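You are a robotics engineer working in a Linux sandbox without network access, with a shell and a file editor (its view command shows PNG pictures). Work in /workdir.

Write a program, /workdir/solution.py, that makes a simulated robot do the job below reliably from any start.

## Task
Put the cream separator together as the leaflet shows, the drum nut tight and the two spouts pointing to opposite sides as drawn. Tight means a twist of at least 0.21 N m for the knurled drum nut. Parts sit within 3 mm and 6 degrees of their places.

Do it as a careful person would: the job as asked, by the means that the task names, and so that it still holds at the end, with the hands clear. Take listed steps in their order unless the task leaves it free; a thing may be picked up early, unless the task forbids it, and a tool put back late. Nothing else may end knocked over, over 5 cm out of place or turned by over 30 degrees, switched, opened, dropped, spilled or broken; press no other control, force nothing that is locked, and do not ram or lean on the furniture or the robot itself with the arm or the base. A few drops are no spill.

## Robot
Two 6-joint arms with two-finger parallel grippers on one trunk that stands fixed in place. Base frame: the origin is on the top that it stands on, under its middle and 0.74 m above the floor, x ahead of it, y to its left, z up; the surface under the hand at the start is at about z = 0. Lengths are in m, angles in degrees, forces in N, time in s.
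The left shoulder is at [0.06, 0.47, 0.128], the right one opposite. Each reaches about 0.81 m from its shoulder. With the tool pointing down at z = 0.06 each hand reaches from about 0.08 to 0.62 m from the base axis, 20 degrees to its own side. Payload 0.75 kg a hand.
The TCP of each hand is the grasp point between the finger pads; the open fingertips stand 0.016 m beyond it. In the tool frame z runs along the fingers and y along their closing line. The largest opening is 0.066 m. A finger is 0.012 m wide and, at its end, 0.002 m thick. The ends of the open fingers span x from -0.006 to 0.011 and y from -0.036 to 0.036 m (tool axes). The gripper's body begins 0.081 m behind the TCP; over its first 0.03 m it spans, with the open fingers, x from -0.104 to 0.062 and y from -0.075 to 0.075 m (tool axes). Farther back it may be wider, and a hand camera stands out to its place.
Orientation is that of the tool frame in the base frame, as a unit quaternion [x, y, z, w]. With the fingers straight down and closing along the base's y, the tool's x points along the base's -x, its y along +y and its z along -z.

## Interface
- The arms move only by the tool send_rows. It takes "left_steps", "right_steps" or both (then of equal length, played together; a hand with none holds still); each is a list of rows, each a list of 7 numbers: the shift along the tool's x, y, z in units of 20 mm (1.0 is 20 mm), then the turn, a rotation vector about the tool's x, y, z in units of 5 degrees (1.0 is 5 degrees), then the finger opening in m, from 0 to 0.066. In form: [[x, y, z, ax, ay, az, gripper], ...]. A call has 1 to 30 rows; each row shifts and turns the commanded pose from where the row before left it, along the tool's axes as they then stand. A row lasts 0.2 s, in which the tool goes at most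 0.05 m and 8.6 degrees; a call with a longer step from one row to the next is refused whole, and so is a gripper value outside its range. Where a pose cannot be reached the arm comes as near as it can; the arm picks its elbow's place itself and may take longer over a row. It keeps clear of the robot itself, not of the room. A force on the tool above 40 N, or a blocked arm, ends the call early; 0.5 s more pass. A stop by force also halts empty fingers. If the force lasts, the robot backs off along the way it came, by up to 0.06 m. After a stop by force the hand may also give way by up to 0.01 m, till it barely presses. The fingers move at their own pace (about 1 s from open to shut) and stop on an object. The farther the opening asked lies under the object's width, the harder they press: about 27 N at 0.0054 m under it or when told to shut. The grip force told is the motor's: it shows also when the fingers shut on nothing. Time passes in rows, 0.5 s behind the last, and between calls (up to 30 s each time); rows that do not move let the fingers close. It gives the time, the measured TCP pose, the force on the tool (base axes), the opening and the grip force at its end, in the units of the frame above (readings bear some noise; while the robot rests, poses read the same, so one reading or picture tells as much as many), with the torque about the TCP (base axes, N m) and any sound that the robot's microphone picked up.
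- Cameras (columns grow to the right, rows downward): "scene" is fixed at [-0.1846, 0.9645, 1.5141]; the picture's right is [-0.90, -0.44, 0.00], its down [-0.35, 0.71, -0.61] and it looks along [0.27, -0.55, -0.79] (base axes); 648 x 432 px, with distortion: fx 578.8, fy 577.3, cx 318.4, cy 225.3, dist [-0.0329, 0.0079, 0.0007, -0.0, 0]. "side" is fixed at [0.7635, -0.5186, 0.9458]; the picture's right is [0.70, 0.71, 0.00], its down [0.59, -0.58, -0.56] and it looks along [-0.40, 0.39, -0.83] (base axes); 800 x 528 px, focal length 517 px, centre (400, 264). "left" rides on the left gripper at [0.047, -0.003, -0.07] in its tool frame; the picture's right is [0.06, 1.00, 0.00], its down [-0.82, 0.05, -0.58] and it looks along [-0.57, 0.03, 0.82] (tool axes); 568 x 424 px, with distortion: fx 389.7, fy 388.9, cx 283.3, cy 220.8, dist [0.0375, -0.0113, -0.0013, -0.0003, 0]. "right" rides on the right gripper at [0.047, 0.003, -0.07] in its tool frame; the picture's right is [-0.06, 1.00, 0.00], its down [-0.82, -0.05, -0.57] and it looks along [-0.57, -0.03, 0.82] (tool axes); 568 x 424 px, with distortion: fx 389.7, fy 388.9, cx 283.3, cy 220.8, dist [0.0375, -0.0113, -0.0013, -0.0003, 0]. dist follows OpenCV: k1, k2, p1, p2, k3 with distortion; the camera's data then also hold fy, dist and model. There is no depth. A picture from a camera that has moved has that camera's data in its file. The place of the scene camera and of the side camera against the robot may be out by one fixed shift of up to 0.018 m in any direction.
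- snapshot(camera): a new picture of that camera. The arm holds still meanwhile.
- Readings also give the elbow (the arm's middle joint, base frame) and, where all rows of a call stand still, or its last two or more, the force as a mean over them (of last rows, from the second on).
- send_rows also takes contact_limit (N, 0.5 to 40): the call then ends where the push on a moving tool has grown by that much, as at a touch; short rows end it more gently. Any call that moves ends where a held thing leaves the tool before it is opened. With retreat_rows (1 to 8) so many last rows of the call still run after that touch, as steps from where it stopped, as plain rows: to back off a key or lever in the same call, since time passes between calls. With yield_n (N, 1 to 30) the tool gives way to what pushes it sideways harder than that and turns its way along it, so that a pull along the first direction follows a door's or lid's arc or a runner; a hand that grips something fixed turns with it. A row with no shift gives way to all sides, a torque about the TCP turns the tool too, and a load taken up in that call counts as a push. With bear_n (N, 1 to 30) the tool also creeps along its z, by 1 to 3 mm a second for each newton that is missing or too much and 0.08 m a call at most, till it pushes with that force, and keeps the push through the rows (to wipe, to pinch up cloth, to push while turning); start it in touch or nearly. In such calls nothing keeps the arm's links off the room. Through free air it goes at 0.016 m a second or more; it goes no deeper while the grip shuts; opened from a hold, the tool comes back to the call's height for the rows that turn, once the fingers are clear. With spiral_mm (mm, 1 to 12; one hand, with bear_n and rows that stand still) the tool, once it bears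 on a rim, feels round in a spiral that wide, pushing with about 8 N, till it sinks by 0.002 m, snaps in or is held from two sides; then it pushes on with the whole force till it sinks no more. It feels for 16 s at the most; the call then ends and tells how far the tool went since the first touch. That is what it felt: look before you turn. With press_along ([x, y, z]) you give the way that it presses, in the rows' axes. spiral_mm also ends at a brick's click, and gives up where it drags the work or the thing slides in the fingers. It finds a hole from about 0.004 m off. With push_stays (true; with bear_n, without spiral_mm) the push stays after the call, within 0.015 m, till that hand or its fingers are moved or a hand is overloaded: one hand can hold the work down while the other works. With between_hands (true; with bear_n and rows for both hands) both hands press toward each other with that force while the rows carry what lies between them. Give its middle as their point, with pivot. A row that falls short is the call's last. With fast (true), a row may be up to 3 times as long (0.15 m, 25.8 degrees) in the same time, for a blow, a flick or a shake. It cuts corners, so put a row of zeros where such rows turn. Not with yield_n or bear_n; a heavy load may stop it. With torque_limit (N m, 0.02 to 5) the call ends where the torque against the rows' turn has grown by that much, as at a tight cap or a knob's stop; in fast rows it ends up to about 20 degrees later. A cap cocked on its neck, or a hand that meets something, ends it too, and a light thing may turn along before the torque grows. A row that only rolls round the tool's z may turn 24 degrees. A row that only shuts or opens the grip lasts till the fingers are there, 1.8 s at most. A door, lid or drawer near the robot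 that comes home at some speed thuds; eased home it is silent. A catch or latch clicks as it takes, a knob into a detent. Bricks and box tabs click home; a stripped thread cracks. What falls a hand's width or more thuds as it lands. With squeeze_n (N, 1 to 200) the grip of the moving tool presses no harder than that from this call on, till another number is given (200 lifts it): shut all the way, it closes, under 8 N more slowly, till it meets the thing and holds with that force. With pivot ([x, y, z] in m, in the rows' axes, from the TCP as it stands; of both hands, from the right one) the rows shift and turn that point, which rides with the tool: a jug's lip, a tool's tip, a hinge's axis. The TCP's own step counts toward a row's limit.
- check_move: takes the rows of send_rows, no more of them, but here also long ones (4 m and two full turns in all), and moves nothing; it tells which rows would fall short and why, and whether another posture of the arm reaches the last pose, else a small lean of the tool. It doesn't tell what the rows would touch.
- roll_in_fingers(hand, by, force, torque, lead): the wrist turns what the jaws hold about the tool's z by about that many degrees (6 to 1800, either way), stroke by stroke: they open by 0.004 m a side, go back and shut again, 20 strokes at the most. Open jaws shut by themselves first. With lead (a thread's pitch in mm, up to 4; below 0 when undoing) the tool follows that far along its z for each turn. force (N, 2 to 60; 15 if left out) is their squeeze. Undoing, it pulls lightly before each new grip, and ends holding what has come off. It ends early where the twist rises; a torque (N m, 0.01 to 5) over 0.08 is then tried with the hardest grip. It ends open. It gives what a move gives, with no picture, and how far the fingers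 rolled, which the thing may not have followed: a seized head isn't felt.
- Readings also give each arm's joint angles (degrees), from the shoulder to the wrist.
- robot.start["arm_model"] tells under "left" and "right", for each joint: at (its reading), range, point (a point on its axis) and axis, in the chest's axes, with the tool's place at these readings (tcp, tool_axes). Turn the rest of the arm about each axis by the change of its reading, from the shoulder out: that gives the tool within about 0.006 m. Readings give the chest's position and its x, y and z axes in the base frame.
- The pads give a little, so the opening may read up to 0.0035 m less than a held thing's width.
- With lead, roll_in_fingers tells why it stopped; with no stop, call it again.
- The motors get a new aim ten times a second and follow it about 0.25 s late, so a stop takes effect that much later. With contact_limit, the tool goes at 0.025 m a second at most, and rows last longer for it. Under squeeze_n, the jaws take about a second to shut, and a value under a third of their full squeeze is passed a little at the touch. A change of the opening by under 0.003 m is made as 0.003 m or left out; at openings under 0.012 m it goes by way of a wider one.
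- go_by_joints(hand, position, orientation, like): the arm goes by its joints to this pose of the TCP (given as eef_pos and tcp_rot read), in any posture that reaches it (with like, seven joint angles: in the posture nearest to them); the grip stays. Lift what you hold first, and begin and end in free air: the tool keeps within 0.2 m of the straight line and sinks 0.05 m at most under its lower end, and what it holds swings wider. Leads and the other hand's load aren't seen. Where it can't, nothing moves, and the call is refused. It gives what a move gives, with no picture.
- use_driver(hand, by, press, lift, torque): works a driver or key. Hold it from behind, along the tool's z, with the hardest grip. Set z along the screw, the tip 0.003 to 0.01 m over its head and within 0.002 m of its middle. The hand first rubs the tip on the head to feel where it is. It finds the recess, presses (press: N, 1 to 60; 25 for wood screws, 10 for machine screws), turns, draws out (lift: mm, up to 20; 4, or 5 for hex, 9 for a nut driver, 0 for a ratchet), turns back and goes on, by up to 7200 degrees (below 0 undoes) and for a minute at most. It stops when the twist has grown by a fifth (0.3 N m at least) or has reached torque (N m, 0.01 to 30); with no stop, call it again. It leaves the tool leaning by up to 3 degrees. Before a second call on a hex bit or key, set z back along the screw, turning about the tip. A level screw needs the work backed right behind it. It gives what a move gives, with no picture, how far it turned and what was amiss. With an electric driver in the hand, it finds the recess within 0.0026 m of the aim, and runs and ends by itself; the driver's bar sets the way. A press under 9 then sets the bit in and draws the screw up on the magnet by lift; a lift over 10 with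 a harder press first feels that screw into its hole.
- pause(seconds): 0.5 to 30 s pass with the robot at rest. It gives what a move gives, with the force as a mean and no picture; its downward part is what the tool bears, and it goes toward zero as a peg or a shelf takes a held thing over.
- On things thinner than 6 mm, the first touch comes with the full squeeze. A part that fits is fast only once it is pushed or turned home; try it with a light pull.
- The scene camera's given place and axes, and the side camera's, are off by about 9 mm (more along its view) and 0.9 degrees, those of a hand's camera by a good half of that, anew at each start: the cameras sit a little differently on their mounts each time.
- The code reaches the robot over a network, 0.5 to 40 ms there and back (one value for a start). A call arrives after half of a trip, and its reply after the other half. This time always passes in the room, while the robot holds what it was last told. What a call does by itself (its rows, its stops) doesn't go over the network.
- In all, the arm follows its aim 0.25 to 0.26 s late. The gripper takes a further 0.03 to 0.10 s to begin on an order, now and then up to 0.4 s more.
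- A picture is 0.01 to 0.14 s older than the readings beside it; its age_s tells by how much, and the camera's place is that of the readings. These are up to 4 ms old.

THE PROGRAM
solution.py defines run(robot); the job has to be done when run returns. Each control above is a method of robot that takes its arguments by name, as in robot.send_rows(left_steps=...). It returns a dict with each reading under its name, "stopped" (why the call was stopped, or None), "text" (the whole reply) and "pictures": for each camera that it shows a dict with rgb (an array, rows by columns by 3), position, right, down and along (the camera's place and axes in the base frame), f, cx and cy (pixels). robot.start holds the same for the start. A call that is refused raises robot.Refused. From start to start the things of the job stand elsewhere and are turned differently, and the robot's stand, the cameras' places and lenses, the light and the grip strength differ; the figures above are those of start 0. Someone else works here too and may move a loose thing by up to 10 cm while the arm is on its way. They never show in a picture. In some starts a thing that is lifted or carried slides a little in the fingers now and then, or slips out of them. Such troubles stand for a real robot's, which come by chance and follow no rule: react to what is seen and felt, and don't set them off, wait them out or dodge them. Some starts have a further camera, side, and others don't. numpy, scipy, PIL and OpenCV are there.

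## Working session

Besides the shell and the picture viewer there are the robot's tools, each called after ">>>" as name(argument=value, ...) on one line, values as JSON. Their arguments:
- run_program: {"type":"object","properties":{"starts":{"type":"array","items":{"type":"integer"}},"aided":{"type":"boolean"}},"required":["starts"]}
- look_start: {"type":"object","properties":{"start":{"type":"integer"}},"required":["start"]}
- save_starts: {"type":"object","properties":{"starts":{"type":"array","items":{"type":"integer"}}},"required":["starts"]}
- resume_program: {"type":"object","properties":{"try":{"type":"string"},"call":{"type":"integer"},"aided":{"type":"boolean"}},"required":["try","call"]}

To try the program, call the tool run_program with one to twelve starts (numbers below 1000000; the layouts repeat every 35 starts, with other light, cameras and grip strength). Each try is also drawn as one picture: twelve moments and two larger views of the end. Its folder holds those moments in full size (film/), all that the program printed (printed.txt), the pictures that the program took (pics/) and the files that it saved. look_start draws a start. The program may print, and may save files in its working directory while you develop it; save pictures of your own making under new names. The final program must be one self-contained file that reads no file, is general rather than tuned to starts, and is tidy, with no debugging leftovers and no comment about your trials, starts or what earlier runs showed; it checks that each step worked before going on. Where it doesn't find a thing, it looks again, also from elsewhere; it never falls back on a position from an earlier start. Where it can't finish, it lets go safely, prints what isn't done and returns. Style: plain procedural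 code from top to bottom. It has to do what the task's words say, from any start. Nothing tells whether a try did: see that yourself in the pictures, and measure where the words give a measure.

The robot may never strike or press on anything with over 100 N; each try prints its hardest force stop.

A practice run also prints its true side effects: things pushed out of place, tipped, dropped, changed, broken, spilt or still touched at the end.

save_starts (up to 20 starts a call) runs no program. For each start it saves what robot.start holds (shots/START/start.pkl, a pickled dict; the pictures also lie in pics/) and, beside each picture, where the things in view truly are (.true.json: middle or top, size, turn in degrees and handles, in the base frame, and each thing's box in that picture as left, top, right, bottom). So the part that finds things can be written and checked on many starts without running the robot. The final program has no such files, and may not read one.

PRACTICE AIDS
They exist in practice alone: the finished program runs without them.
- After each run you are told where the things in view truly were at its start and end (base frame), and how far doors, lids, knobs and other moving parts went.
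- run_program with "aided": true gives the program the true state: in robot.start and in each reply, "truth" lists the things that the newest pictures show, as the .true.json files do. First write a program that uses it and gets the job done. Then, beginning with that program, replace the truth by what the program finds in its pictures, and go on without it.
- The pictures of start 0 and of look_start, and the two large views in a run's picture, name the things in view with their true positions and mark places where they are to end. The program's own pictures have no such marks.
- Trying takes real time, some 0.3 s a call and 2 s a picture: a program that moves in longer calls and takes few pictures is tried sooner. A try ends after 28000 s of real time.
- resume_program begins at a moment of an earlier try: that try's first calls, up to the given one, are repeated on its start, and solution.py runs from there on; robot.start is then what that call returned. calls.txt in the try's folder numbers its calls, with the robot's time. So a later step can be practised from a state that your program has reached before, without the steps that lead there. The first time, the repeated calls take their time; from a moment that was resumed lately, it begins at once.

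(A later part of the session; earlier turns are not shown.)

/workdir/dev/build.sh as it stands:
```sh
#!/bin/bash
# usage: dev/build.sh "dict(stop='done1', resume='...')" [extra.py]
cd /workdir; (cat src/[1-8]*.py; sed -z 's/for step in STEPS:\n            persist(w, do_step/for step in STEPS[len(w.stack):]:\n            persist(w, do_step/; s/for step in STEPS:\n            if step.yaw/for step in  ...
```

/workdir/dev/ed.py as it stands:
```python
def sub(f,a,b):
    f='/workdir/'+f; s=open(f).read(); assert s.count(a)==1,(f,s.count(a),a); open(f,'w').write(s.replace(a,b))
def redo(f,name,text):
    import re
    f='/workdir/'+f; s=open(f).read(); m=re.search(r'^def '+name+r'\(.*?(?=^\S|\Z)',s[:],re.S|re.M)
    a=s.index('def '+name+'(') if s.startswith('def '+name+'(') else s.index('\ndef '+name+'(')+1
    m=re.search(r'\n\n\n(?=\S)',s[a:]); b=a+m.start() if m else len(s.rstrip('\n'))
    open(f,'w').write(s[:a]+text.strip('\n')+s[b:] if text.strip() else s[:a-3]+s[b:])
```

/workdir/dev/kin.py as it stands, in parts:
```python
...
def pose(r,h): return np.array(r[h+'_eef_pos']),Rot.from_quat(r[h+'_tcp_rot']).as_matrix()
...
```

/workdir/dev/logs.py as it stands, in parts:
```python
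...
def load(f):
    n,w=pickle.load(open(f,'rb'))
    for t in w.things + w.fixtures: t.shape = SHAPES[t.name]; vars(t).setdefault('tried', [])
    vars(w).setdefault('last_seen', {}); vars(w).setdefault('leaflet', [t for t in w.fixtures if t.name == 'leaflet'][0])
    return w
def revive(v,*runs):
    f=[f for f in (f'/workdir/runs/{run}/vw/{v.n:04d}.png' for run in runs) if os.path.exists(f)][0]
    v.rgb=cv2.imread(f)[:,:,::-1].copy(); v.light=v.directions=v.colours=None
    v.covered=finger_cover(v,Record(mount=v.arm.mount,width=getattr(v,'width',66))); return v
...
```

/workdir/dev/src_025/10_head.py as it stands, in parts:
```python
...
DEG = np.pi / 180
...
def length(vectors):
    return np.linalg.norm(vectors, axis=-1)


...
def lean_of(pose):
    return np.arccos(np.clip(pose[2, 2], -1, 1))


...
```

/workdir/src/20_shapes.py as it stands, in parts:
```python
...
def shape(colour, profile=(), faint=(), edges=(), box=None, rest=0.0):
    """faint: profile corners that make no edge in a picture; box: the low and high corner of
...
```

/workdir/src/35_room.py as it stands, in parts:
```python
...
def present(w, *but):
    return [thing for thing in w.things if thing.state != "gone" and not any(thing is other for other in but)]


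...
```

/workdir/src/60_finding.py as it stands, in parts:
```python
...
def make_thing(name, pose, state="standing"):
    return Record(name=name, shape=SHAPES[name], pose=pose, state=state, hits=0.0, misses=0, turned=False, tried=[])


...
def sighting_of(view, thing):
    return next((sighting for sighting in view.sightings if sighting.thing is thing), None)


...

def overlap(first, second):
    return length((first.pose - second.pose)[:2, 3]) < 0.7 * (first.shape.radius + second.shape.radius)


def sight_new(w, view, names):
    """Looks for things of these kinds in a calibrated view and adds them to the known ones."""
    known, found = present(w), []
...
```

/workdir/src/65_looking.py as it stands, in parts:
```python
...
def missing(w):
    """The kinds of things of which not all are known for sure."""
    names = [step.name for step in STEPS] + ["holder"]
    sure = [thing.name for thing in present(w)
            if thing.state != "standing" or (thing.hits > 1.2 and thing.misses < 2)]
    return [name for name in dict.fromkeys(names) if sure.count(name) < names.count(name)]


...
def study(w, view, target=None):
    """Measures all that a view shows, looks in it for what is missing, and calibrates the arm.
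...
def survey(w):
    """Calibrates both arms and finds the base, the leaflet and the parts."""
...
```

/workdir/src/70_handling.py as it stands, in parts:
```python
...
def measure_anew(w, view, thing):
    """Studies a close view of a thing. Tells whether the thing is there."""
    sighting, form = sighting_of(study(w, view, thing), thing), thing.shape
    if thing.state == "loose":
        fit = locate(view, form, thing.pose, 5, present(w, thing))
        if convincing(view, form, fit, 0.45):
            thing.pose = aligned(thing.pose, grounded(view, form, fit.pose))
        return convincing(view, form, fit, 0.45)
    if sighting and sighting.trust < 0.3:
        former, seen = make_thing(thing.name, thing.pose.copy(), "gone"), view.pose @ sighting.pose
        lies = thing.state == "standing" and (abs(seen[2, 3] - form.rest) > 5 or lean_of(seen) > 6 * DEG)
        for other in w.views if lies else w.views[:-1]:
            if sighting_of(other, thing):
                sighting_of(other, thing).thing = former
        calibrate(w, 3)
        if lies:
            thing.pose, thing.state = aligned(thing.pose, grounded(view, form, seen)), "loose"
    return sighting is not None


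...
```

```bash
cd /workdir; python dev/t25.py 025_start72 tap 541 -266 0 72 | head -30
```

```text
9 left far 542 share 0.94 q 0.86 col 0.97 lean 1.5 dz 7.5 [-2.93 12.34] rank [] []
13 left far 505 share 0.80 q 0.89 col 0.98 lean 0.6 dz 3.0 [-1.54  4.61] rank [] []
40 right far 393 share 0.98 q 0.17 col 0.10 lean 1.7 dz -3.4 [ 6.4  -6.91] rank [] []
58 right far 340 share 0.98 q 0.15 col 0.09 lean 2.1 dz -4.8 [ 4.64 -7.4 ] rank [] []
62 right far 436 share 0.98 q 0.20 col 0.23 lean 2.2 dz -0.1 [-1.03  1.97] rank [] []
64 right far 430 share 0.96 q 0.19 col 0.32 lean 3.4 dz -2.7 [2.42 4.79] rank [] []
[]
```

View /workdir/dev/v/a.png

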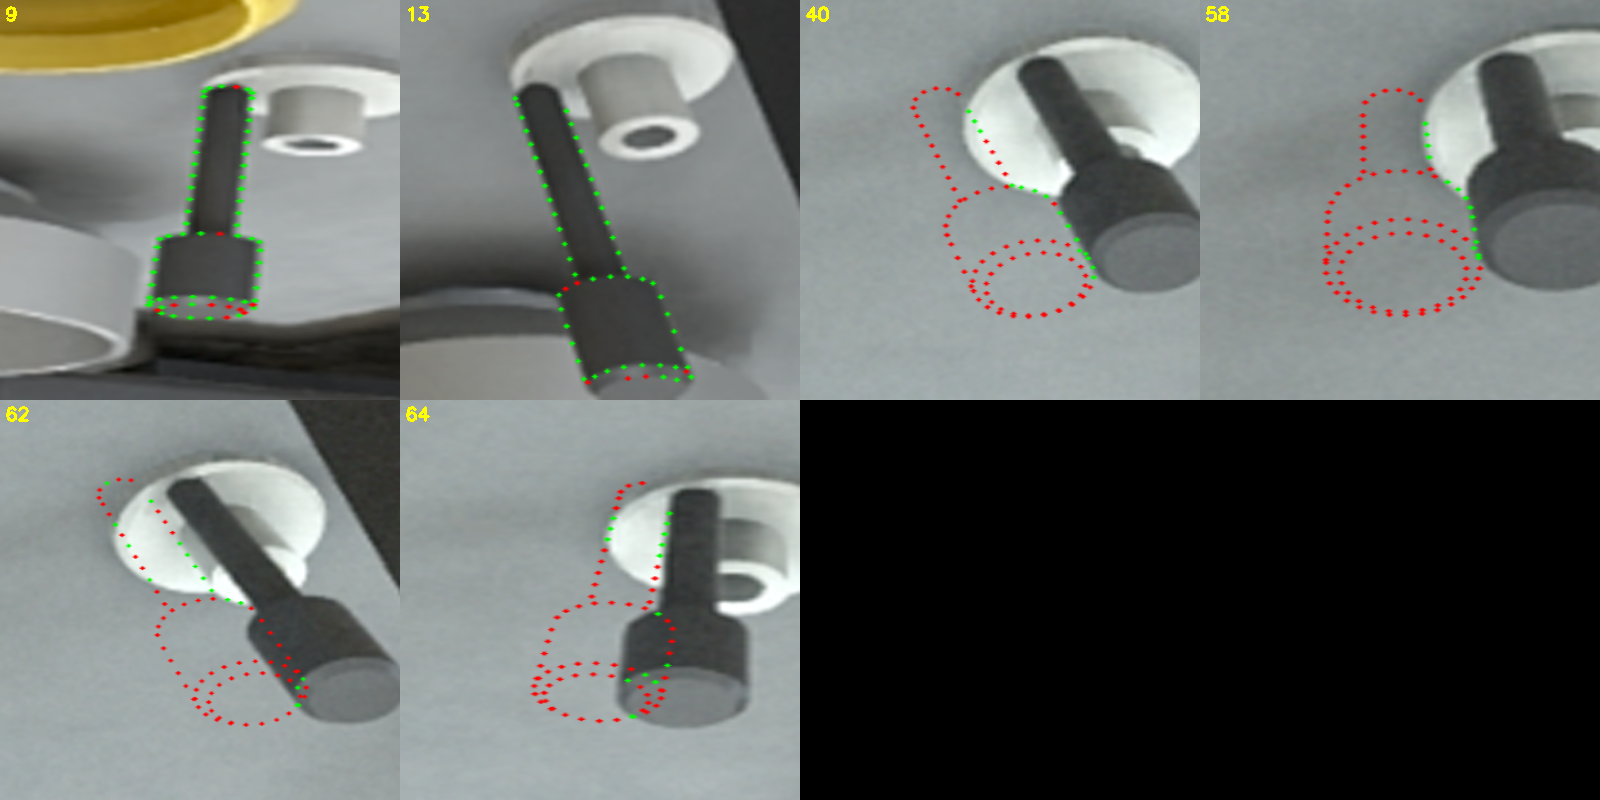

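```bash
cd /workdir; python - <<'E'
import sys; sys.path.insert(0,'/workdir/dev')
from ed import *
redo('src/60_finding.py','overlap','''
def overlap(first, second):
    """Whether two things claim the same place. The tap may stand on its holder."""
    return (length((first.pose - second.pose)[:2, 3]) < 0.8 * (first.shape.radius + second.shape.radius)
            and {first.name, second.name} != {"tap", "holder"})
''')
sub('src/70_handling.py','''    if sighting and sighting.trust < 0.3:
        former, seen = make_thing(thing.name, thing.pose.copy(), "gone"), view.pose @ sighting.pose
        lies = thing.state == "standing" and (abs(seen[2, 3] - form.rest) > 5 or lean_of(seen) > 6 * DEG)
''','''    if sighting and sighting.trust < 0.35:
        former, seen = make_thing(thing.name, thing.pose.copy(), "gone"), view.pose @ sighting.pose
        lies = thing.state == "standing" and (abs(seen[2, 3] - form.rest) > 4 or lean_of(seen) > 6 * DEG)
''')
E
cat > dev/t37.py <<'E'
import sys; sys.path.insert(0,'/workdir/dev')
from logs import *
run='025_start72'
w=load(glob.glob(f'/workdir/runs/{run}/ck/*survey.pkl')[0]); w.leaflet=None
for view in w.views:
    revive(view,run); study(w,view); T=[t for t in present(w) if t.name=='tap']
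    if T: s=sighting_of(view,T[0]); print(view.n,T[0].pose[:3,3],T[0].hits,T[0].misses,s and (round(s.trust,2),(view.pose@s.pose)[:3,3]),missing(w))
E
python dev/t37.py | uniq -f1; grep -h "view .*missed" runs/025_*/notes.txt | grep -oE "[a-z]+:0\.[0-3][0-9]" | cut -d: -f1 | sort | uniq -c
```

```text
40 [ 542.15 -249.99    0.  ] 0.8901098901098901 0 (np.float64(0.56), array([ 537.6 , -250.81,    7.23])) ['tap']
42 [ 542.14 -249.99    0.  ] 0.8901098901098901 0 None ['tap']
58 [ 541.24 -250.59    0.  ] 1.7082917082917084 0 (np.float64(0.28), array([ 536.97, -250.99,    8.27])) []
60 [ 541.08 -250.7     0.  ] 1.7082917082917084 0 None []
62 [ 541.53 -250.39    0.  ] 2.6229258546331717 0 (np.float64(0.23), array([ 538.91, -250.33,    5.98])) []
64 [ 541.92 -250.69    0.  ] 3.5415305057959623 0 (np.float64(0.33), array([ 537.01, -251.1 ,    7.87])) []
66 [ 541.95 -250.7     0.  ] 3.5415305057959623 0 None []
68 [ 541.96 -250.7     0.  ] 3.5415305057959623 0 None []
      9 base
      9 bottom
    232 disc
     42 distributor
      7 float
      5 holder
      1 hood
      3 seal
     10 spout
```

```bash
cd /workdir; dev/build.sh "dict(limit=16500, tries=14, views=30)"; cp -r src dev/src_027; df -h /workdir | tail -1
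```

```text
/dev/vda        252G   21G   61G  26% /
```

>>> run_program(starts=[107,115,84,85,86,87,89,94,96,98,101,104])

```text
start 107: the program ran to its end; ended at 1437 s after 776 calls; force stops 0; side effects: none; picture: runs/027_start107/film.png
truly, at the start (base frame, m): drum bottom middle [0.506, 0.004, 0.05], turned -6.0 degrees; drum seal middle [0.222, 0.03, 0.018], turned -93.0 degrees; milk distributor middle [0.183, 0.17, 0.027], turned -50.0 degrees; cone disc middle [0.237, 0.43, 0.028], turned -83.0 degrees; cone disc middle [0.246, 0.35, 0.028], turned -83.0 degrees; cone disc middle [0.256, 0.271, 0.028], turned -83.0 degrees; cone disc middle [0.316, 0.439, 0.028], turned -83.0 degrees; cone disc middle [0.326, 0.36, 0.028], turned -83.0 degrees; cone disc middle [0.335, 0.28, 0.028], turned -83.0 degrees; cone disc middle [0.396, 0.449, 0.028], turned -83.0 degrees; cone disc middle [0.405, 0.369, 0.028], turned -83.0 degrees; brass top disc middle [0.415, 0.29, 0.032], turned -83.0 degrees; drum hood middle [0.603, 0.313, 0.031], turned -59.0 degrees; skim milk spout middle [0.188, -0.125, 0.034], turned 8.0 degrees; cream spout middle [0.405, -0.166, 0.027], turned -113.0 degrees; float chamber middle [0.186, -0.279, 0.019], turned -159.0 degrees
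truly, at the end (base frame, m): drum bottom middle [0.41, 0.03, 0.117], turned -5.0 degrees; drum seal middle [0.41, 0.031, 0.09], turned -159.0 degrees; milk distributor middle [0.41, 0.03, 0.118], turned -33.0 degrees; cone disc middle [0.41, 0.03, 0.102], turned 86.0 degrees; cone disc middle [0.41, 0.03, 0.106], turned -94.0 degrees; cone disc middle [0.41, 0.029, 0.109], turned -94.0 degrees; cone disc middle [0.41, 0.029, 0.113], turned -113.0 degrees; cone disc middle [0.41, 0.029, 0.116], turned -111.0 degrees; cone disc middle [0.41, 0.029, 0.119], turned -105.0 degrees; cone disc middle [0.41, 0.029, 0.123], turned -110.0 degrees; cone disc middle [0.41, 0.029, 0.126], turned -108.0 degrees; brass top disc middle [0.41, 0.029, 0.134], turned -105.0 degrees; drum hood middle [0.41, 0.029, 0.123], turned -101.0 degrees; skim milk spout middle [0.411, 0.063, 0.099], turned 90.0 degrees; cream spout middle [0.41, -0.002, 0.151], turned -90.0 degrees; float chamber middle [0.411, 0.03, 0.19], turned 136.0 degrees
The cream separator is put together.
calls 776 t 1436.9 cpu 134 steps 20

start 115: the program ran to its end; ended at 1164 s after 658 calls; force stops 0; side effects: none; picture: runs/027_start115/film.png
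truly, at the start (base frame, m): drum bottom middle [0.509, -0.021, 0.05], turned -19.0 degrees; drum seal middle [0.211, -0.075, 0.018], turned -90.0 degrees; milk distributor middle [0.471, 0.079, 0.027], turned 17.0 degrees; cone disc middle [0.332, 0.326, 0.028], turned -89.0 degrees; cone disc middle [0.333, 0.246, 0.028], turned -89.0 degrees; cone disc middle [0.334, 0.166, 0.028], turned -89.0 degrees; cone disc middle [0.412, 0.327, 0.028], turned -89.0 degrees; cone disc middle [0.413, 0.247, 0.028], turned -89.0 degrees; cone disc middle [0.414, 0.167, 0.028], turned -89.0 degrees; cone disc middle [0.492, 0.328, 0.028], turned -89.0 degrees; cone disc middle [0.493, 0.248, 0.028], turned -89.0 degrees; brass top disc middle [0.494, 0.168, 0.032], turned -89.0 degrees; drum hood middle [0.221, 0.197, 0.031], turned 114.0 degrees; skim milk spout middle [0.223, -0.331, 0.034], turned -90.0 degrees; cream spout middle [0.351, -0.226, 0.027], turned -96.0 degrees; float chamber middle [0.4, -0.587, 0.019], turned 34.0 degrees
truly, at the end (base frame, m): drum bottom middle [0.41, -0.07, 0.117], turned -5.0 degrees; drum seal middle [0.41, -0.07, 0.09], turned -73.0 degrees; milk distributor middle [0.41, -0.07, 0.118], turned 18.0 degrees; cone disc middle [0.41, -0.07, 0.102], turned -88.0 degrees; cone disc middle [0.411, -0.07, 0.106], turned -67.0 degrees; cone disc middle [0.41, -0.07, 0.109], turned -95.0 degrees; cone disc middle [0.411, -0.07, 0.113], turned -69.0 degrees; cone disc middle [0.41, -0.07, 0.116], turned -68.0 degrees; cone disc middle [0.411, -0.069, 0.123], turned -57.0 degrees; drum hood middle [0.41, -0.07, 0.123], turned 91.0 degrees; skim milk spout middle [0.411, -0.038, 0.099], turned 91.0 degrees; cream spout middle [0.411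, -0.102, 0.151], turned -89.0 degrees; float chamber middle [0.41, -0.07, 0.19], turned 90.0 degrees; milk float middle [0.41, -0.07, 0.195], turned 119.0 degrees; milk bowl middle [0.411, -0.069, 0.239], turned -66.0 degrees; outlet stopper middle [0.411, -0.069, 0.255], turned -135.0 degrees
The cream separator is put together.
calls 658 t 1163.9 cpu 92 steps 20

start 84: the program ran to its end; ended at 1323 s after 738 calls; force stops 0; side effects: none; picture: runs/027_start84/film.png
truly, at the start (base frame, m): drum bottom middle [0.156, -0.07, 0.05], turned -164.0 degrees; drum seal middle [0.275, -0.064, 0.018], turned -114.0 degrees; milk distributor middle [0.64, 0.249, 0.027], turned -83.0 degrees; cone disc middle [0.34, 0.335, 0.028], turned -90.0 degrees; cone disc middle [0.34, 0.255, 0.028], turned -90.0 degrees; cone disc middle [0.34, 0.175, 0.028], turned -90.0 degrees; cone disc middle [0.42, 0.335, 0.028], turned -90.0 degrees; cone disc middle [0.42, 0.255, 0.028], turned -90.0 degrees; cone disc middle [0.42, 0.175, 0.028], turned -90.0 degrees; cone disc middle [0.5, 0.335, 0.028], turned -90.0 degrees; cone disc middle [0.5, 0.255, 0.028], turned -90.0 degrees; brass top disc middle [0.5, 0.175, 0.032], turned -90.0 degrees; drum hood middle [0.209, 0.237, 0.031], turned -77.0 degrees; skim milk spout middle [0.326, -0.29, 0.034], turned -92.0 degrees; cream spout middle [0.448, -0.241, 0.027], turned -88.0 degrees; float chamber middle [0.304, -0.477, 0.019], turned 29.0 degrees
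truly, at the end (base frame, m): drum bottom middle [0.41, -0.07, 0.117], turned 175.0 degrees; drum seal middle [0.409, -0.07, 0.09], turned -146.0 degrees; milk distributor middle [0.41, -0.07, 0.118], turned -145.0 degrees; cone disc middle [0.41, -0.069, 0.102], turned -95.0 degrees; cone disc middle [0.41, -0.07, 0.106], turned -73.0 degrees; cone disc middle [0.411, -0.07, 0.109], turned -168.0 degrees; cone disc middle [0.41, -0.07, 0.113], turned -76.0 degrees; cone disc middle [0.411, -0.07, 0.116], turned -77.0 degrees; cone disc middle [0.41, -0.069, 0.119], turned 131.0 degrees; cone disc middle [0.411, -0.069, 0.123], turned -61.0 degrees; cone disc middle [0.41, -0.07, 0.126], turned -61.0 degrees; brass top disc middle [0.41, -0.07, 0.134], turned -135.0 degrees; drum hood middle [0.41, -0.07, 0.123], turned 149.0 degrees; skim milk spout middle [0.41, -0.037, 0.099], turned 89.0 degrees; cream spout middle [0.41, -0.102, 0.152], turned -91.0 degrees; float chamber middle [0.41, -0.07, 0.19], turned 73.0 degrees
The cream separator is put together.
calls 738 t 1323.3 cpu 107 steps 20

start 85: the program ran to its end; ended at 1300 s after 718 calls; force stops 0; side effects: none; picture: runs/027_start85/film.png
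truly, at the start (base frame, m): drum bottom middle [0.153, 0.096, 0.05], turned -99.0 degrees; drum seal middle [0.216, -0.087, 0.018], turned -58.0 degrees; milk distributor middle [0.356, 0.053, 0.027], turned -49.0 degrees; cone disc middle [0.35, 0.305, 0.028], turned -84.0 degrees; cone disc middle [0.358, 0.226, 0.028], turned -84.0 degrees; cone disc middle [0.366, 0.146, 0.028], turned -84.0 degrees; cone disc middle [0.429, 0.313, 0.028], turned -84.0 degrees; cone disc middle [0.437, 0.234, 0.028], turned -84.0 degrees; cone disc middle [0.445, 0.154, 0.028], turned -84.0 degrees; cone disc middle [0.509, 0.321, 0.028], turned -84.0 degrees; cone disc middle [0.517, 0.241, 0.028], turned -84.0 degrees; brass top disc middle [0.525, 0.162, 0.032], turned -84.0 degrees; drum hood middle [0.532, 0.049, 0.031], turned 142.0 degrees; skim milk spout middle [0.206, -0.279, 0.034], turned 104.0 degrees; cream spout middle [0.455, -0.255, 0.027], turned -93.0 degrees; float chamber middle [0.365, -0.422, 0.019], turned 176.0 degrees
truly, at the end (base frame, m): drum bottom middle [0.41, -0.07, 0.117], turned -95.0 degrees; drum seal middle [0.41, -0.07, 0.09], turned 36.0 degrees; milk distributor middle [0.41, -0.07, 0.118], turned -64.0 degrees; cone disc middle [0.41, -0.07, 0.102], turned -86.0 degrees; cone disc middle [0.41, -0.069, 0.106], turned -146.0 degrees; cone disc middle [0.41, -0.07, 0.109], turned -100.0 degrees; cone disc middle [0.41, -0.069, 0.113], turned -72.0 degrees; cone disc middle [0.41, -0.069, 0.116], turned -76.0 degrees; cone disc middle [0.409, -0.07, 0.119], turned -131.0 degrees; cone disc middle [0.41, -0.07, 0.123], turned 51.0 degrees; cone disc middle [0.409, -0.07, 0.126], turned -40.0 degrees; brass top disc middle [0.409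, -0.07, 0.134], turned -102.0 degrees; drum hood middle [0.41, -0.07, 0.123], turned 126.0 degrees; skim milk spout middle [0.411, -0.037, 0.099], turned 89.0 degrees; cream spout middle [0.411, -0.102, 0.151], turned -91.0 degrees; float chamber middle [0.411, -0.069, 0.19], turned -165.0 degrees
The cream separator is put together.
calls 718 t 1300.1 cpu 107 steps 20

start 86: the program ran to its end; ended at 1211 s after 657 calls; force stops 0; side effects: none; picture: runs/027_start86/film.png
truly, at the start (base frame, m): drum bottom middle [0.116, -0.029, 0.05], turned -82.0 degrees; drum seal middle [0.232, -0.055, 0.018], turned -63.0 degrees; milk distributor middle [0.262, 0.326, 0.027], turned 96.0 degrees; cone disc middle [0.382, 0.342, 0.028], turned -102.0 degrees; cone disc middle [0.365, 0.264, 0.028], turned -102.0 degrees; cone disc middle [0.349, 0.185, 0.028], turned -102.0 degrees; cone disc middle [0.46, 0.325, 0.028], turned -102.0 degrees; cone disc middle [0.444, 0.247, 0.028], turned -102.0 degrees; cone disc middle [0.427, 0.169, 0.028], turned -102.0 degrees; cone disc middle [0.539, 0.308, 0.028], turned -102.0 degrees; cone disc middle [0.522, 0.23, 0.028], turned -102.0 degrees; brass top disc middle [0.505, 0.152, 0.032], turned -102.0 degrees; drum hood middle [0.201, 0.086, 0.031], turned -158.0 degrees; skim milk spout middle [0.235, -0.27, 0.034], turned -112.0 degrees; cream spout middle [0.426, -0.229, 0.027], turned -105.0 degrees; float chamber middle [0.237, -0.509, 0.019], turned -2.0 degrees
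truly, at the end (base frame, m): drum bottom middle [0.41, -0.07, 0.117], turned 175.0 degrees; drum seal middle [0.41, -0.07, 0.09], turned 41.0 degrees; milk distributor middle [0.41, -0.07, 0.118], turned 153.0 degrees; cone disc middle [0.41, -0.07, 0.109], turned -95.0 degrees; cone disc middle [0.41, -0.071, 0.106], turned -164.0 degrees; cone disc middle [0.409, -0.07, 0.102], turned 177.0 degrees; cone disc middle [0.41, -0.07, 0.119], turned -77.0 degrees; cone disc middle [0.41, -0.071, 0.116], turned 132.0 degrees; cone disc middle [0.409, -0.07, 0.113], turned 130.0 degrees; cone disc middle [0.41, -0.071, 0.126], turned -74.0 degrees; cone disc middle [0.409, -0.071, 0.123], turned -47.0 degrees; brass top disc middle [0.409, -0.07, 0.134], turned -137.0 degrees; drum hood middle [0.41, -0.07, 0.123], turned 170.0 degrees; skim milk spout middle [0.409, -0.037, 0.099], turned 90.0 degrees; cream spout middle [0.407, -0.103, 0.151], turned -93.0 degrees; float chamber middle [0.408, -0.07, 0.19], turned -17.0 degrees
The cream separator is put together.
calls 657 t 1210.5 cpu 101 steps 20

start 87: the program ran to its end; ended at 1322 s after 724 calls; force stops 0; side effects: none; picture: runs/027_start87/film.png
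truly, at the start (base frame, m): drum bottom middle [0.183, -0.09, 0.05], turned 132.0 degrees; drum seal middle [0.29, 0.041, 0.018], turned -96.0 degrees; milk distributor middle [0.567, 0.428, 0.027], turned 89.0 degrees; cone disc middle [0.319, 0.472, 0.028], turned -95.0 degrees; cone disc middle [0.312, 0.393, 0.028], turned -95.0 degrees; cone disc middle [0.306, 0.313, 0.028], turned -95.0 degrees; cone disc middle [0.398, 0.466, 0.028], turned -95.0 degrees; cone disc middle [0.392, 0.386, 0.028], turned -95.0 degrees; cone disc middle [0.385, 0.306, 0.028], turned -95.0 degrees; cone disc middle [0.478, 0.459, 0.028], turned -95.0 degrees; cone disc middle [0.472, 0.38, 0.028], turned -95.0 degrees; brass top disc middle [0.465, 0.3, 0.032], turned -95.0 degrees; drum hood middle [0.353, 0.175, 0.031], turned 138.0 degrees; skim milk spout middle [0.297, -0.197, 0.034], turned -92.0 degrees; cream spout middle [0.445, -0.202, 0.027], turned -83.0 degrees; float chamber middle [0.232, -0.373, 0.019], turned 92.0 degrees
truly, at the end (base frame, m): drum bottom middle [0.41, 0.03, 0.117], turned 176.0 degrees; drum seal middle [0.41, 0.03, 0.09], turned -47.0 degrees; milk distributor middle [0.41, 0.03, 0.118], turned 33.0 degrees; cone disc middle [0.41, 0.03, 0.109], turned -151.0 degrees; cone disc middle [0.41, 0.031, 0.106], turned -106.0 degrees; cone disc middle [0.41, 0.03, 0.102], turned -106.0 degrees; cone disc middle [0.41, 0.03, 0.119], turned -158.0 degrees; cone disc middle [0.41, 0.031, 0.116], turned -106.0 degrees; cone disc middle [0.41, 0.031, 0.113], turned -106.0 degrees; cone disc middle [0.41, 0.031, 0.126], turned -136.0 degrees; cone disc middle [0.41, 0.031, 0.123], turned -112.0 degrees; brass top disc middle [0.41, 0.031,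 0.134], turned -136.0 degrees; drum hood middle [0.41, 0.031, 0.123], turned 126.0 degrees; skim milk spout middle [0.41, 0.064, 0.099], turned 90.0 degrees; cream spout middle [0.411, 0.0, 0.151], turned -89.0 degrees; float chamber middle [0.411, 0.033, 0.19], turned 48.0 degrees
The cream separator is put together.
calls 724 t 1321.8 cpu 93 steps 20

start 89: the program ran to its end; ended at 1481 s after 800 calls; force stops 0; side effects: none; picture: runs/027_start89/film.png
truly, at the start (base frame, m): drum bottom middle [0.147, 0.166, 0.05], turned -151.0 degrees; drum seal middle [0.301, 0.012, 0.018], turned -96.0 degrees; milk distributor middle [0.396, 0.112, 0.027], turned -170.0 degrees; cone disc middle [0.343, 0.399, 0.028], turned -88.0 degrees; cone disc middle [0.346, 0.319, 0.028], turned -88.0 degrees; cone disc middle [0.349, 0.239, 0.028], turned -88.0 degrees; cone disc middle [0.423, 0.402, 0.028], turned -88.0 degrees; cone disc middle [0.426, 0.322, 0.028], turned -88.0 degrees; cone disc middle [0.429, 0.242, 0.028], turned -88.0 degrees; cone disc middle [0.503, 0.405, 0.028], turned -88.0 degrees; cone disc middle [0.506, 0.325, 0.028], turned -88.0 degrees; brass top disc middle [0.509, 0.245, 0.032], turned -88.0 degrees; drum hood middle [0.507, 0.078, 0.031], turned -77.0 degrees; skim milk spout middle [0.195, -0.221, 0.034], turned -141.0 degrees; cream spout middle [0.379, -0.191, 0.027], turned -97.0 degrees; float chamber middle [0.225, -0.463, 0.019], turned 145.0 degrees
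truly, at the end (base frame, m): drum bottom middle [0.41, -0.02, 0.117], turned 177.0 degrees; drum seal middle [0.41, -0.021, 0.09], turned -55.0 degrees; milk distributor middle [0.41, -0.02, 0.118], turned 164.0 degrees; cone disc middle [0.41, -0.021, 0.102], turned -99.0 degrees; cone disc middle [0.411, -0.02, 0.106], turned -89.0 degrees; cone disc middle [0.41, -0.021, 0.109], turned -118.0 degrees; cone disc middle [0.411, -0.02, 0.113], turned -113.0 degrees; cone disc middle [0.41, -0.021, 0.116], turned -144.0 degrees; cone disc middle [0.41, -0.02, 0.119], turned -144.0 degrees; cone disc middle [0.411, -0.02, 0.123], turned -114.0 degrees; cone disc middle [0.411, -0.02, 0.126], turned -134.0 degrees; brass top disc middle [0.411, -0.02, 0.134], turned -114.0 degrees; drum hood middle [0.41, -0.02, 0.123], turned -91.0 degrees; skim milk spout middle [0.41, 0.013, 0.099], turned 89.0 degrees; cream spout middle [0.409, -0.051, 0.151], turned -89.0 degrees; float chamber middle [0.408, -0.018, 0.19], turned 107.0 degrees
The cream separator is put together.
calls 800 t 1480.6 cpu 155 steps 20

start 94: the program ran to its end; ended at 1202 s after 674 calls; force stops 0; side effects: none; picture: runs/027_start94/film.png
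truly, at the start (base frame, m): drum bottom middle [0.166, 0.183, 0.05], turned 178.0 degrees; drum seal middle [0.257, 0.01, 0.018], turned -79.0 degrees; milk distributor middle [0.29, 0.107, 0.027], turned 93.0 degrees; cone disc middle [0.357, 0.379, 0.028], turned -85.0 degrees; cone disc middle [0.364, 0.299, 0.028], turned -85.0 degrees; cone disc middle [0.372, 0.219, 0.028], turned -85.0 degrees; cone disc middle [0.437, 0.386, 0.028], turned -85.0 degrees; cone disc middle [0.444, 0.306, 0.028], turned -85.0 degrees; cone disc middle [0.451, 0.227, 0.028], turned -85.0 degrees; cone disc middle [0.517, 0.393, 0.028], turned -85.0 degrees; cone disc middle [0.524, 0.313, 0.028], turned -85.0 degrees; brass top disc middle [0.531, 0.234, 0.032], turned -85.0 degrees; drum hood middle [0.443, 0.109, 0.031], turned 35.0 degrees; skim milk spout middle [0.351, -0.217, 0.034], turned -53.0 degrees; cream spout middle [0.534, -0.384, 0.027], turned -86.0 degrees; float chamber middle [0.173, -0.225, 0.019], turned -56.0 degrees
truly, at the end (base frame, m): drum bottom middle [0.41, -0.02, 0.117], turned 176.0 degrees; drum seal middle [0.41, -0.02, 0.09], turned -53.0 degrees; milk distributor middle [0.41, -0.02, 0.118], turned 66.0 degrees; cone disc middle [0.411, -0.02, 0.102], turned -98.0 degrees; cone disc middle [0.41, -0.02, 0.106], turned -88.0 degrees; cone disc middle [0.41, -0.019, 0.109], turned -82.0 degrees; cone disc middle [0.41, -0.019, 0.113], turned -113.0 degrees; cone disc middle [0.411, -0.02, 0.116], turned -144.0 degrees; cone disc middle [0.41, -0.019, 0.119], turned -140.0 degrees; cone disc middle [0.411, -0.02, 0.123], turned -130.0 degrees; cone disc middle [0.41, -0.019, 0.126], turned -129.0 degrees; brass top disc middle [0.41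, -0.02, 0.134], turned -111.0 degrees; drum hood middle [0.41, -0.02, 0.123], turned 10.0 degrees; skim milk spout middle [0.41, 0.013, 0.099], turned 92.0 degrees; cream spout middle [0.411, -0.051, 0.151], turned -91.0 degrees; float chamber middle [0.411, -0.018, 0.19], turned -45.0 degrees
The cream separator is put together.
calls 674 t 1201.5 cpu 98 steps 20

start 96: the program ran to its end; ended at 1149 s after 641 calls; force stops 0; side effects: none; picture: runs/027_start96/film.png
truly, at the start (base frame, m): drum bottom middle [0.313, 0.085, 0.05], turned -101.0 degrees; drum seal middle [0.175, -0.069, 0.018], turned -84.0 degrees; milk distributor middle [0.162, 0.03, 0.027], turned -58.0 degrees; cone disc middle [0.228, 0.36, 0.028], turned -80.0 degrees; cone disc middle [0.242, 0.282, 0.028], turned -80.0 degrees; cone disc middle [0.256, 0.203, 0.028], turned -80.0 degrees; cone disc middle [0.306, 0.375, 0.028], turned -80.0 degrees; cone disc middle [0.32, 0.296, 0.028], turned -80.0 degrees; cone disc middle [0.335, 0.217, 0.028], turned -80.0 degrees; cone disc middle [0.385, 0.389, 0.028], turned -80.0 degrees; cone disc middle [0.399, 0.31, 0.028], turned -80.0 degrees; brass top disc middle [0.413, 0.231, 0.032], turned -80.0 degrees; drum hood middle [0.577, 0.264, 0.031], turned -57.0 degrees; skim milk spout middle [0.09, -0.24, 0.034], turned -87.0 degrees; cream spout middle [0.328, -0.208, 0.027], turned 152.0 degrees; float chamber middle [0.259, -0.38, 0.019], turned -105.0 degrees
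truly, at the end (base frame, m): drum bottom middle [0.36, -0.02, 0.117], turned -95.0 degrees; drum seal middle [0.359, -0.019, 0.09], turned 130.0 degrees; milk distributor middle [0.36, -0.02, 0.118], turned -81.0 degrees; cone disc middle [0.36, -0.019, 0.102], turned -6.0 degrees; cone disc middle [0.36, -0.02, 0.106], turned -95.0 degrees; cone disc middle [0.36, -0.02, 0.109], turned -96.0 degrees; cone disc middle [0.36, -0.02, 0.113], turned -110.0 degrees; cone disc middle [0.36, -0.02, 0.116], turned -98.0 degrees; cone disc middle [0.36, -0.019, 0.119], turned -94.0 degrees; cone disc middle [0.36, -0.019, 0.123], turned -127.0 degrees; cone disc middle [0.36, -0.019, 0.126], turned -114.0 degrees; brass top disc middle [0.36, -0.02, 0.134], turned -111.0 degrees; drum hood middle [0.36, -0.02, 0.123], turned -106.0 degrees; skim milk spout middle [0.359, 0.013, 0.099], turned 92.0 degrees; cream spout middle [0.361, -0.051, 0.151], turned -87.0 degrees; float chamber middle [0.359, -0.018, 0.19], turned -25.0 degrees
The cream separator is put together.
calls 641 t 1149.1 cpu 94 steps 20

start 98: the program ran to its end; ended at 1338 s after 882 calls; force stops 0; side effects: wj drum nut is still touched; picture: runs/027_start98/film.png
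truly, at the start (base frame, m): drum bottom middle [0.147, 0.014, 0.05], turned 148.0 degrees; drum seal middle [0.243, -0.128, 0.018], turned -61.0 degrees; milk distributor middle [0.503, -0.034, 0.027], turned -38.0 degrees; cone disc middle [0.433, 0.358, 0.028], turned -86.0 degrees; cone disc middle [0.439, 0.279, 0.028], turned -86.0 degrees; cone disc middle [0.445, 0.199, 0.028], turned -86.0 degrees; cone disc middle [0.513, 0.364, 0.028], turned -86.0 degrees; cone disc middle [0.519, 0.284, 0.028], turned -86.0 degrees; cone disc middle [0.524, 0.204, 0.028], turned -86.0 degrees; cone disc middle [0.593, 0.37, 0.028], turned -86.0 degrees; cone disc middle [0.599, 0.29, 0.028], turned -86.0 degrees; brass top disc middle [0.604, 0.21, 0.032], turned -86.0 degrees; drum hood middle [0.238, 0.117, 0.031], turned -149.0 degrees; skim milk spout middle [0.29, -0.344, 0.034], turned -3.0 degrees; cream spout middle [0.449, -0.258, 0.027], turned -94.0 degrees; float chamber middle [0.287, -0.526, 0.019], turned 149.0 degrees
truly, at the end (base frame, m): drum bottom middle [0.41, -0.07, 0.117], turned 86.0 degrees; drum seal middle [0.41, -0.071, 0.09], turned -54.0 degrees; milk distributor middle [0.41, -0.07, 0.118], turned -27.0 degrees; cone disc middle [0.41, -0.07, 0.102], turned -90.0 degrees; cone disc middle [0.41, -0.07, 0.106], turned -148.0 degrees; cone disc middle [0.41, -0.069, 0.109], turned -149.0 degrees; cone disc middle [0.41, -0.07, 0.113], turned -75.0 degrees; cone disc middle [0.41, -0.069, 0.116], turned -146.0 degrees; cone disc middle [0.409, -0.07, 0.119], turned -147.0 degrees; cone disc middle [0.409, -0.07, 0.123], turned -77.0 degrees; cone disc middle [0.409, -0.07, 0.126], turned -133.0 degrees; brass top disc middle [0.41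, -0.069, 0.134], turned -113.0 degrees; drum hood middle [0.41, -0.07, 0.123], turned 177.0 degrees; skim milk spout middle [0.29, -0.344, 0.034], turned -3.0 degrees; cream spout middle [0.449, -0.258, 0.027], turned -94.0 degrees; float chamber middle [0.287, -0.526, 0.019], turned 149.0 degrees
calls 882 t 1337.9 cpu 77 steps 13

start 101: the program ran to its end; ended at 1268 s after 697 calls; force stops 0; side effects: none; picture: runs/027_start101/film.png
truly, at the start (base frame, m): drum bottom middle [0.23, 0.344, 0.05], turned -29.0 degrees; drum seal middle [0.214, 0.081, 0.018], turned -99.0 degrees; milk distributor middle [0.45, 0.143, 0.027], turned 174.0 degrees; cone disc middle [0.392, 0.482, 0.028], turned -99.0 degrees; cone disc middle [0.38, 0.403, 0.028], turned -99.0 degrees; cone disc middle [0.368, 0.324, 0.028], turned -99.0 degrees; cone disc middle [0.471, 0.47, 0.028], turned -99.0 degrees; cone disc middle [0.459, 0.391, 0.028], turned -99.0 degrees; cone disc middle [0.447, 0.312, 0.028], turned -99.0 degrees; cone disc middle [0.55, 0.459, 0.028], turned -99.0 degrees; cone disc middle [0.538, 0.38, 0.028], turned -99.0 degrees; brass top disc middle [0.526, 0.3, 0.032], turned -99.0 degrees; drum hood middle [0.511, -0.004, 0.031], turned 145.0 degrees; skim milk spout middle [0.13, -0.136, 0.034], turned -152.0 degrees; cream spout middle [0.412, -0.18, 0.027], turned -91.0 degrees; float chamber middle [0.277, -0.406, 0.019], turned -148.0 degrees
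truly, at the end (base frame, m): drum bottom middle [0.41, 0.03, 0.117], turned -4.0 degrees; drum seal middle [0.41, 0.029, 0.09], turned 105.0 degrees; milk distributor middle [0.41, 0.03, 0.118], turned 163.0 degrees; cone disc middle [0.409, 0.03, 0.109], turned -136.0 degrees; cone disc middle [0.41, 0.029, 0.106], turned 180.0 degrees; cone disc middle [0.41, 0.03, 0.102], turned -94.0 degrees; cone disc middle [0.41, 0.029, 0.119], turned -156.0 degrees; cone disc middle [0.41, 0.03, 0.116], turned 176.0 degrees; cone disc middle [0.41, 0.03, 0.113], turned -94.0 degrees; cone disc middle [0.41, 0.03, 0.126], turned -155.0 degrees; cone disc middle [0.41, 0.029, 0.123], turned -93.0 degrees; brass top disc middle [0.41, 0.03, 0.134], turned -139.0 degrees; drum hood middle [0.41, 0.03, 0.123], turned 120.0 degrees; skim milk spout middle [0.411, 0.064, 0.099], turned 88.0 degrees; cream spout middle [0.41, -0.001, 0.151], turned -92.0 degrees; float chamber middle [0.412, 0.031, 0.19], turned -178.0 degrees
The cream separator is put together.
calls 697 t 1268.0 cpu 95 steps 20

start 104: the program ran to its end; ended at 1279 s after 698 calls; force stops 0; side effects: none; picture: runs/027_start104/film.png
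truly, at the start (base frame, m): drum bottom middle [0.274, 0.04, 0.05], turned -162.0 degrees; drum seal middle [0.118, -0.049, 0.018], turned -90.0 degrees; milk distributor middle [0.157, 0.268, 0.027], turned -155.0 degrees; cone disc middle [0.276, 0.335, 0.028], turned -92.0 degrees; cone disc middle [0.273, 0.256, 0.028], turned -92.0 degrees; cone disc middle [0.269, 0.176, 0.028], turned -92.0 degrees; cone disc middle [0.356, 0.332, 0.028], turned -92.0 degrees; cone disc middle [0.353, 0.252, 0.028], turned -92.0 degrees; cone disc middle [0.349, 0.172, 0.028], turned -92.0 degrees; cone disc middle [0.436, 0.329, 0.028], turned -92.0 degrees; cone disc middle [0.433, 0.249, 0.028], turned -92.0 degrees; brass top disc middle [0.429, 0.169, 0.032], turned -92.0 degrees; drum hood middle [0.116, 0.069, 0.031], turned -39.0 degrees; skim milk spout middle [0.22, -0.273, 0.034], turned -90.0 degrees; cream spout middle [0.35, -0.238, 0.027], turned 86.0 degrees; float chamber middle [0.023, -0.233, 0.019], turned -136.0 degrees
truly, at the end (base frame, m): drum bottom middle [0.31, -0.07, 0.117], turned 178.0 degrees; drum seal middle [0.31, -0.071, 0.09], turned -140.0 degrees; milk distributor middle [0.31, -0.07, 0.118], turned -98.0 degrees; cone disc middle [0.31, -0.07, 0.109], turned -144.0 degrees; cone disc middle [0.31, -0.07, 0.106], turned -99.0 degrees; cone disc middle [0.309, -0.07, 0.102], turned -100.0 degrees; cone disc middle [0.31, -0.07, 0.119], turned -145.0 degrees; cone disc middle [0.31, -0.07, 0.116], turned -115.0 degrees; cone disc middle [0.309, -0.07, 0.113], turned -117.0 degrees; cone disc middle [0.31, -0.07, 0.126], turned -150.0 degrees; cone disc middle [0.309, -0.07, 0.123], turned -120.0 degrees; brass top disc middle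 [0.31, -0.07, 0.134], turned -120.0 degrees; drum hood middle [0.31, -0.07, 0.123], turned -44.0 degrees; skim milk spout middle [0.309, -0.037, 0.099], turned 89.0 degrees; cream spout middle [0.308, -0.102, 0.151], turned -90.0 degrees; float chamber middle [0.307, -0.07, 0.19], turned 178.0 degrees
The cream separator is put together.
calls 698 t 1278.5 cpu 98 steps 20
```

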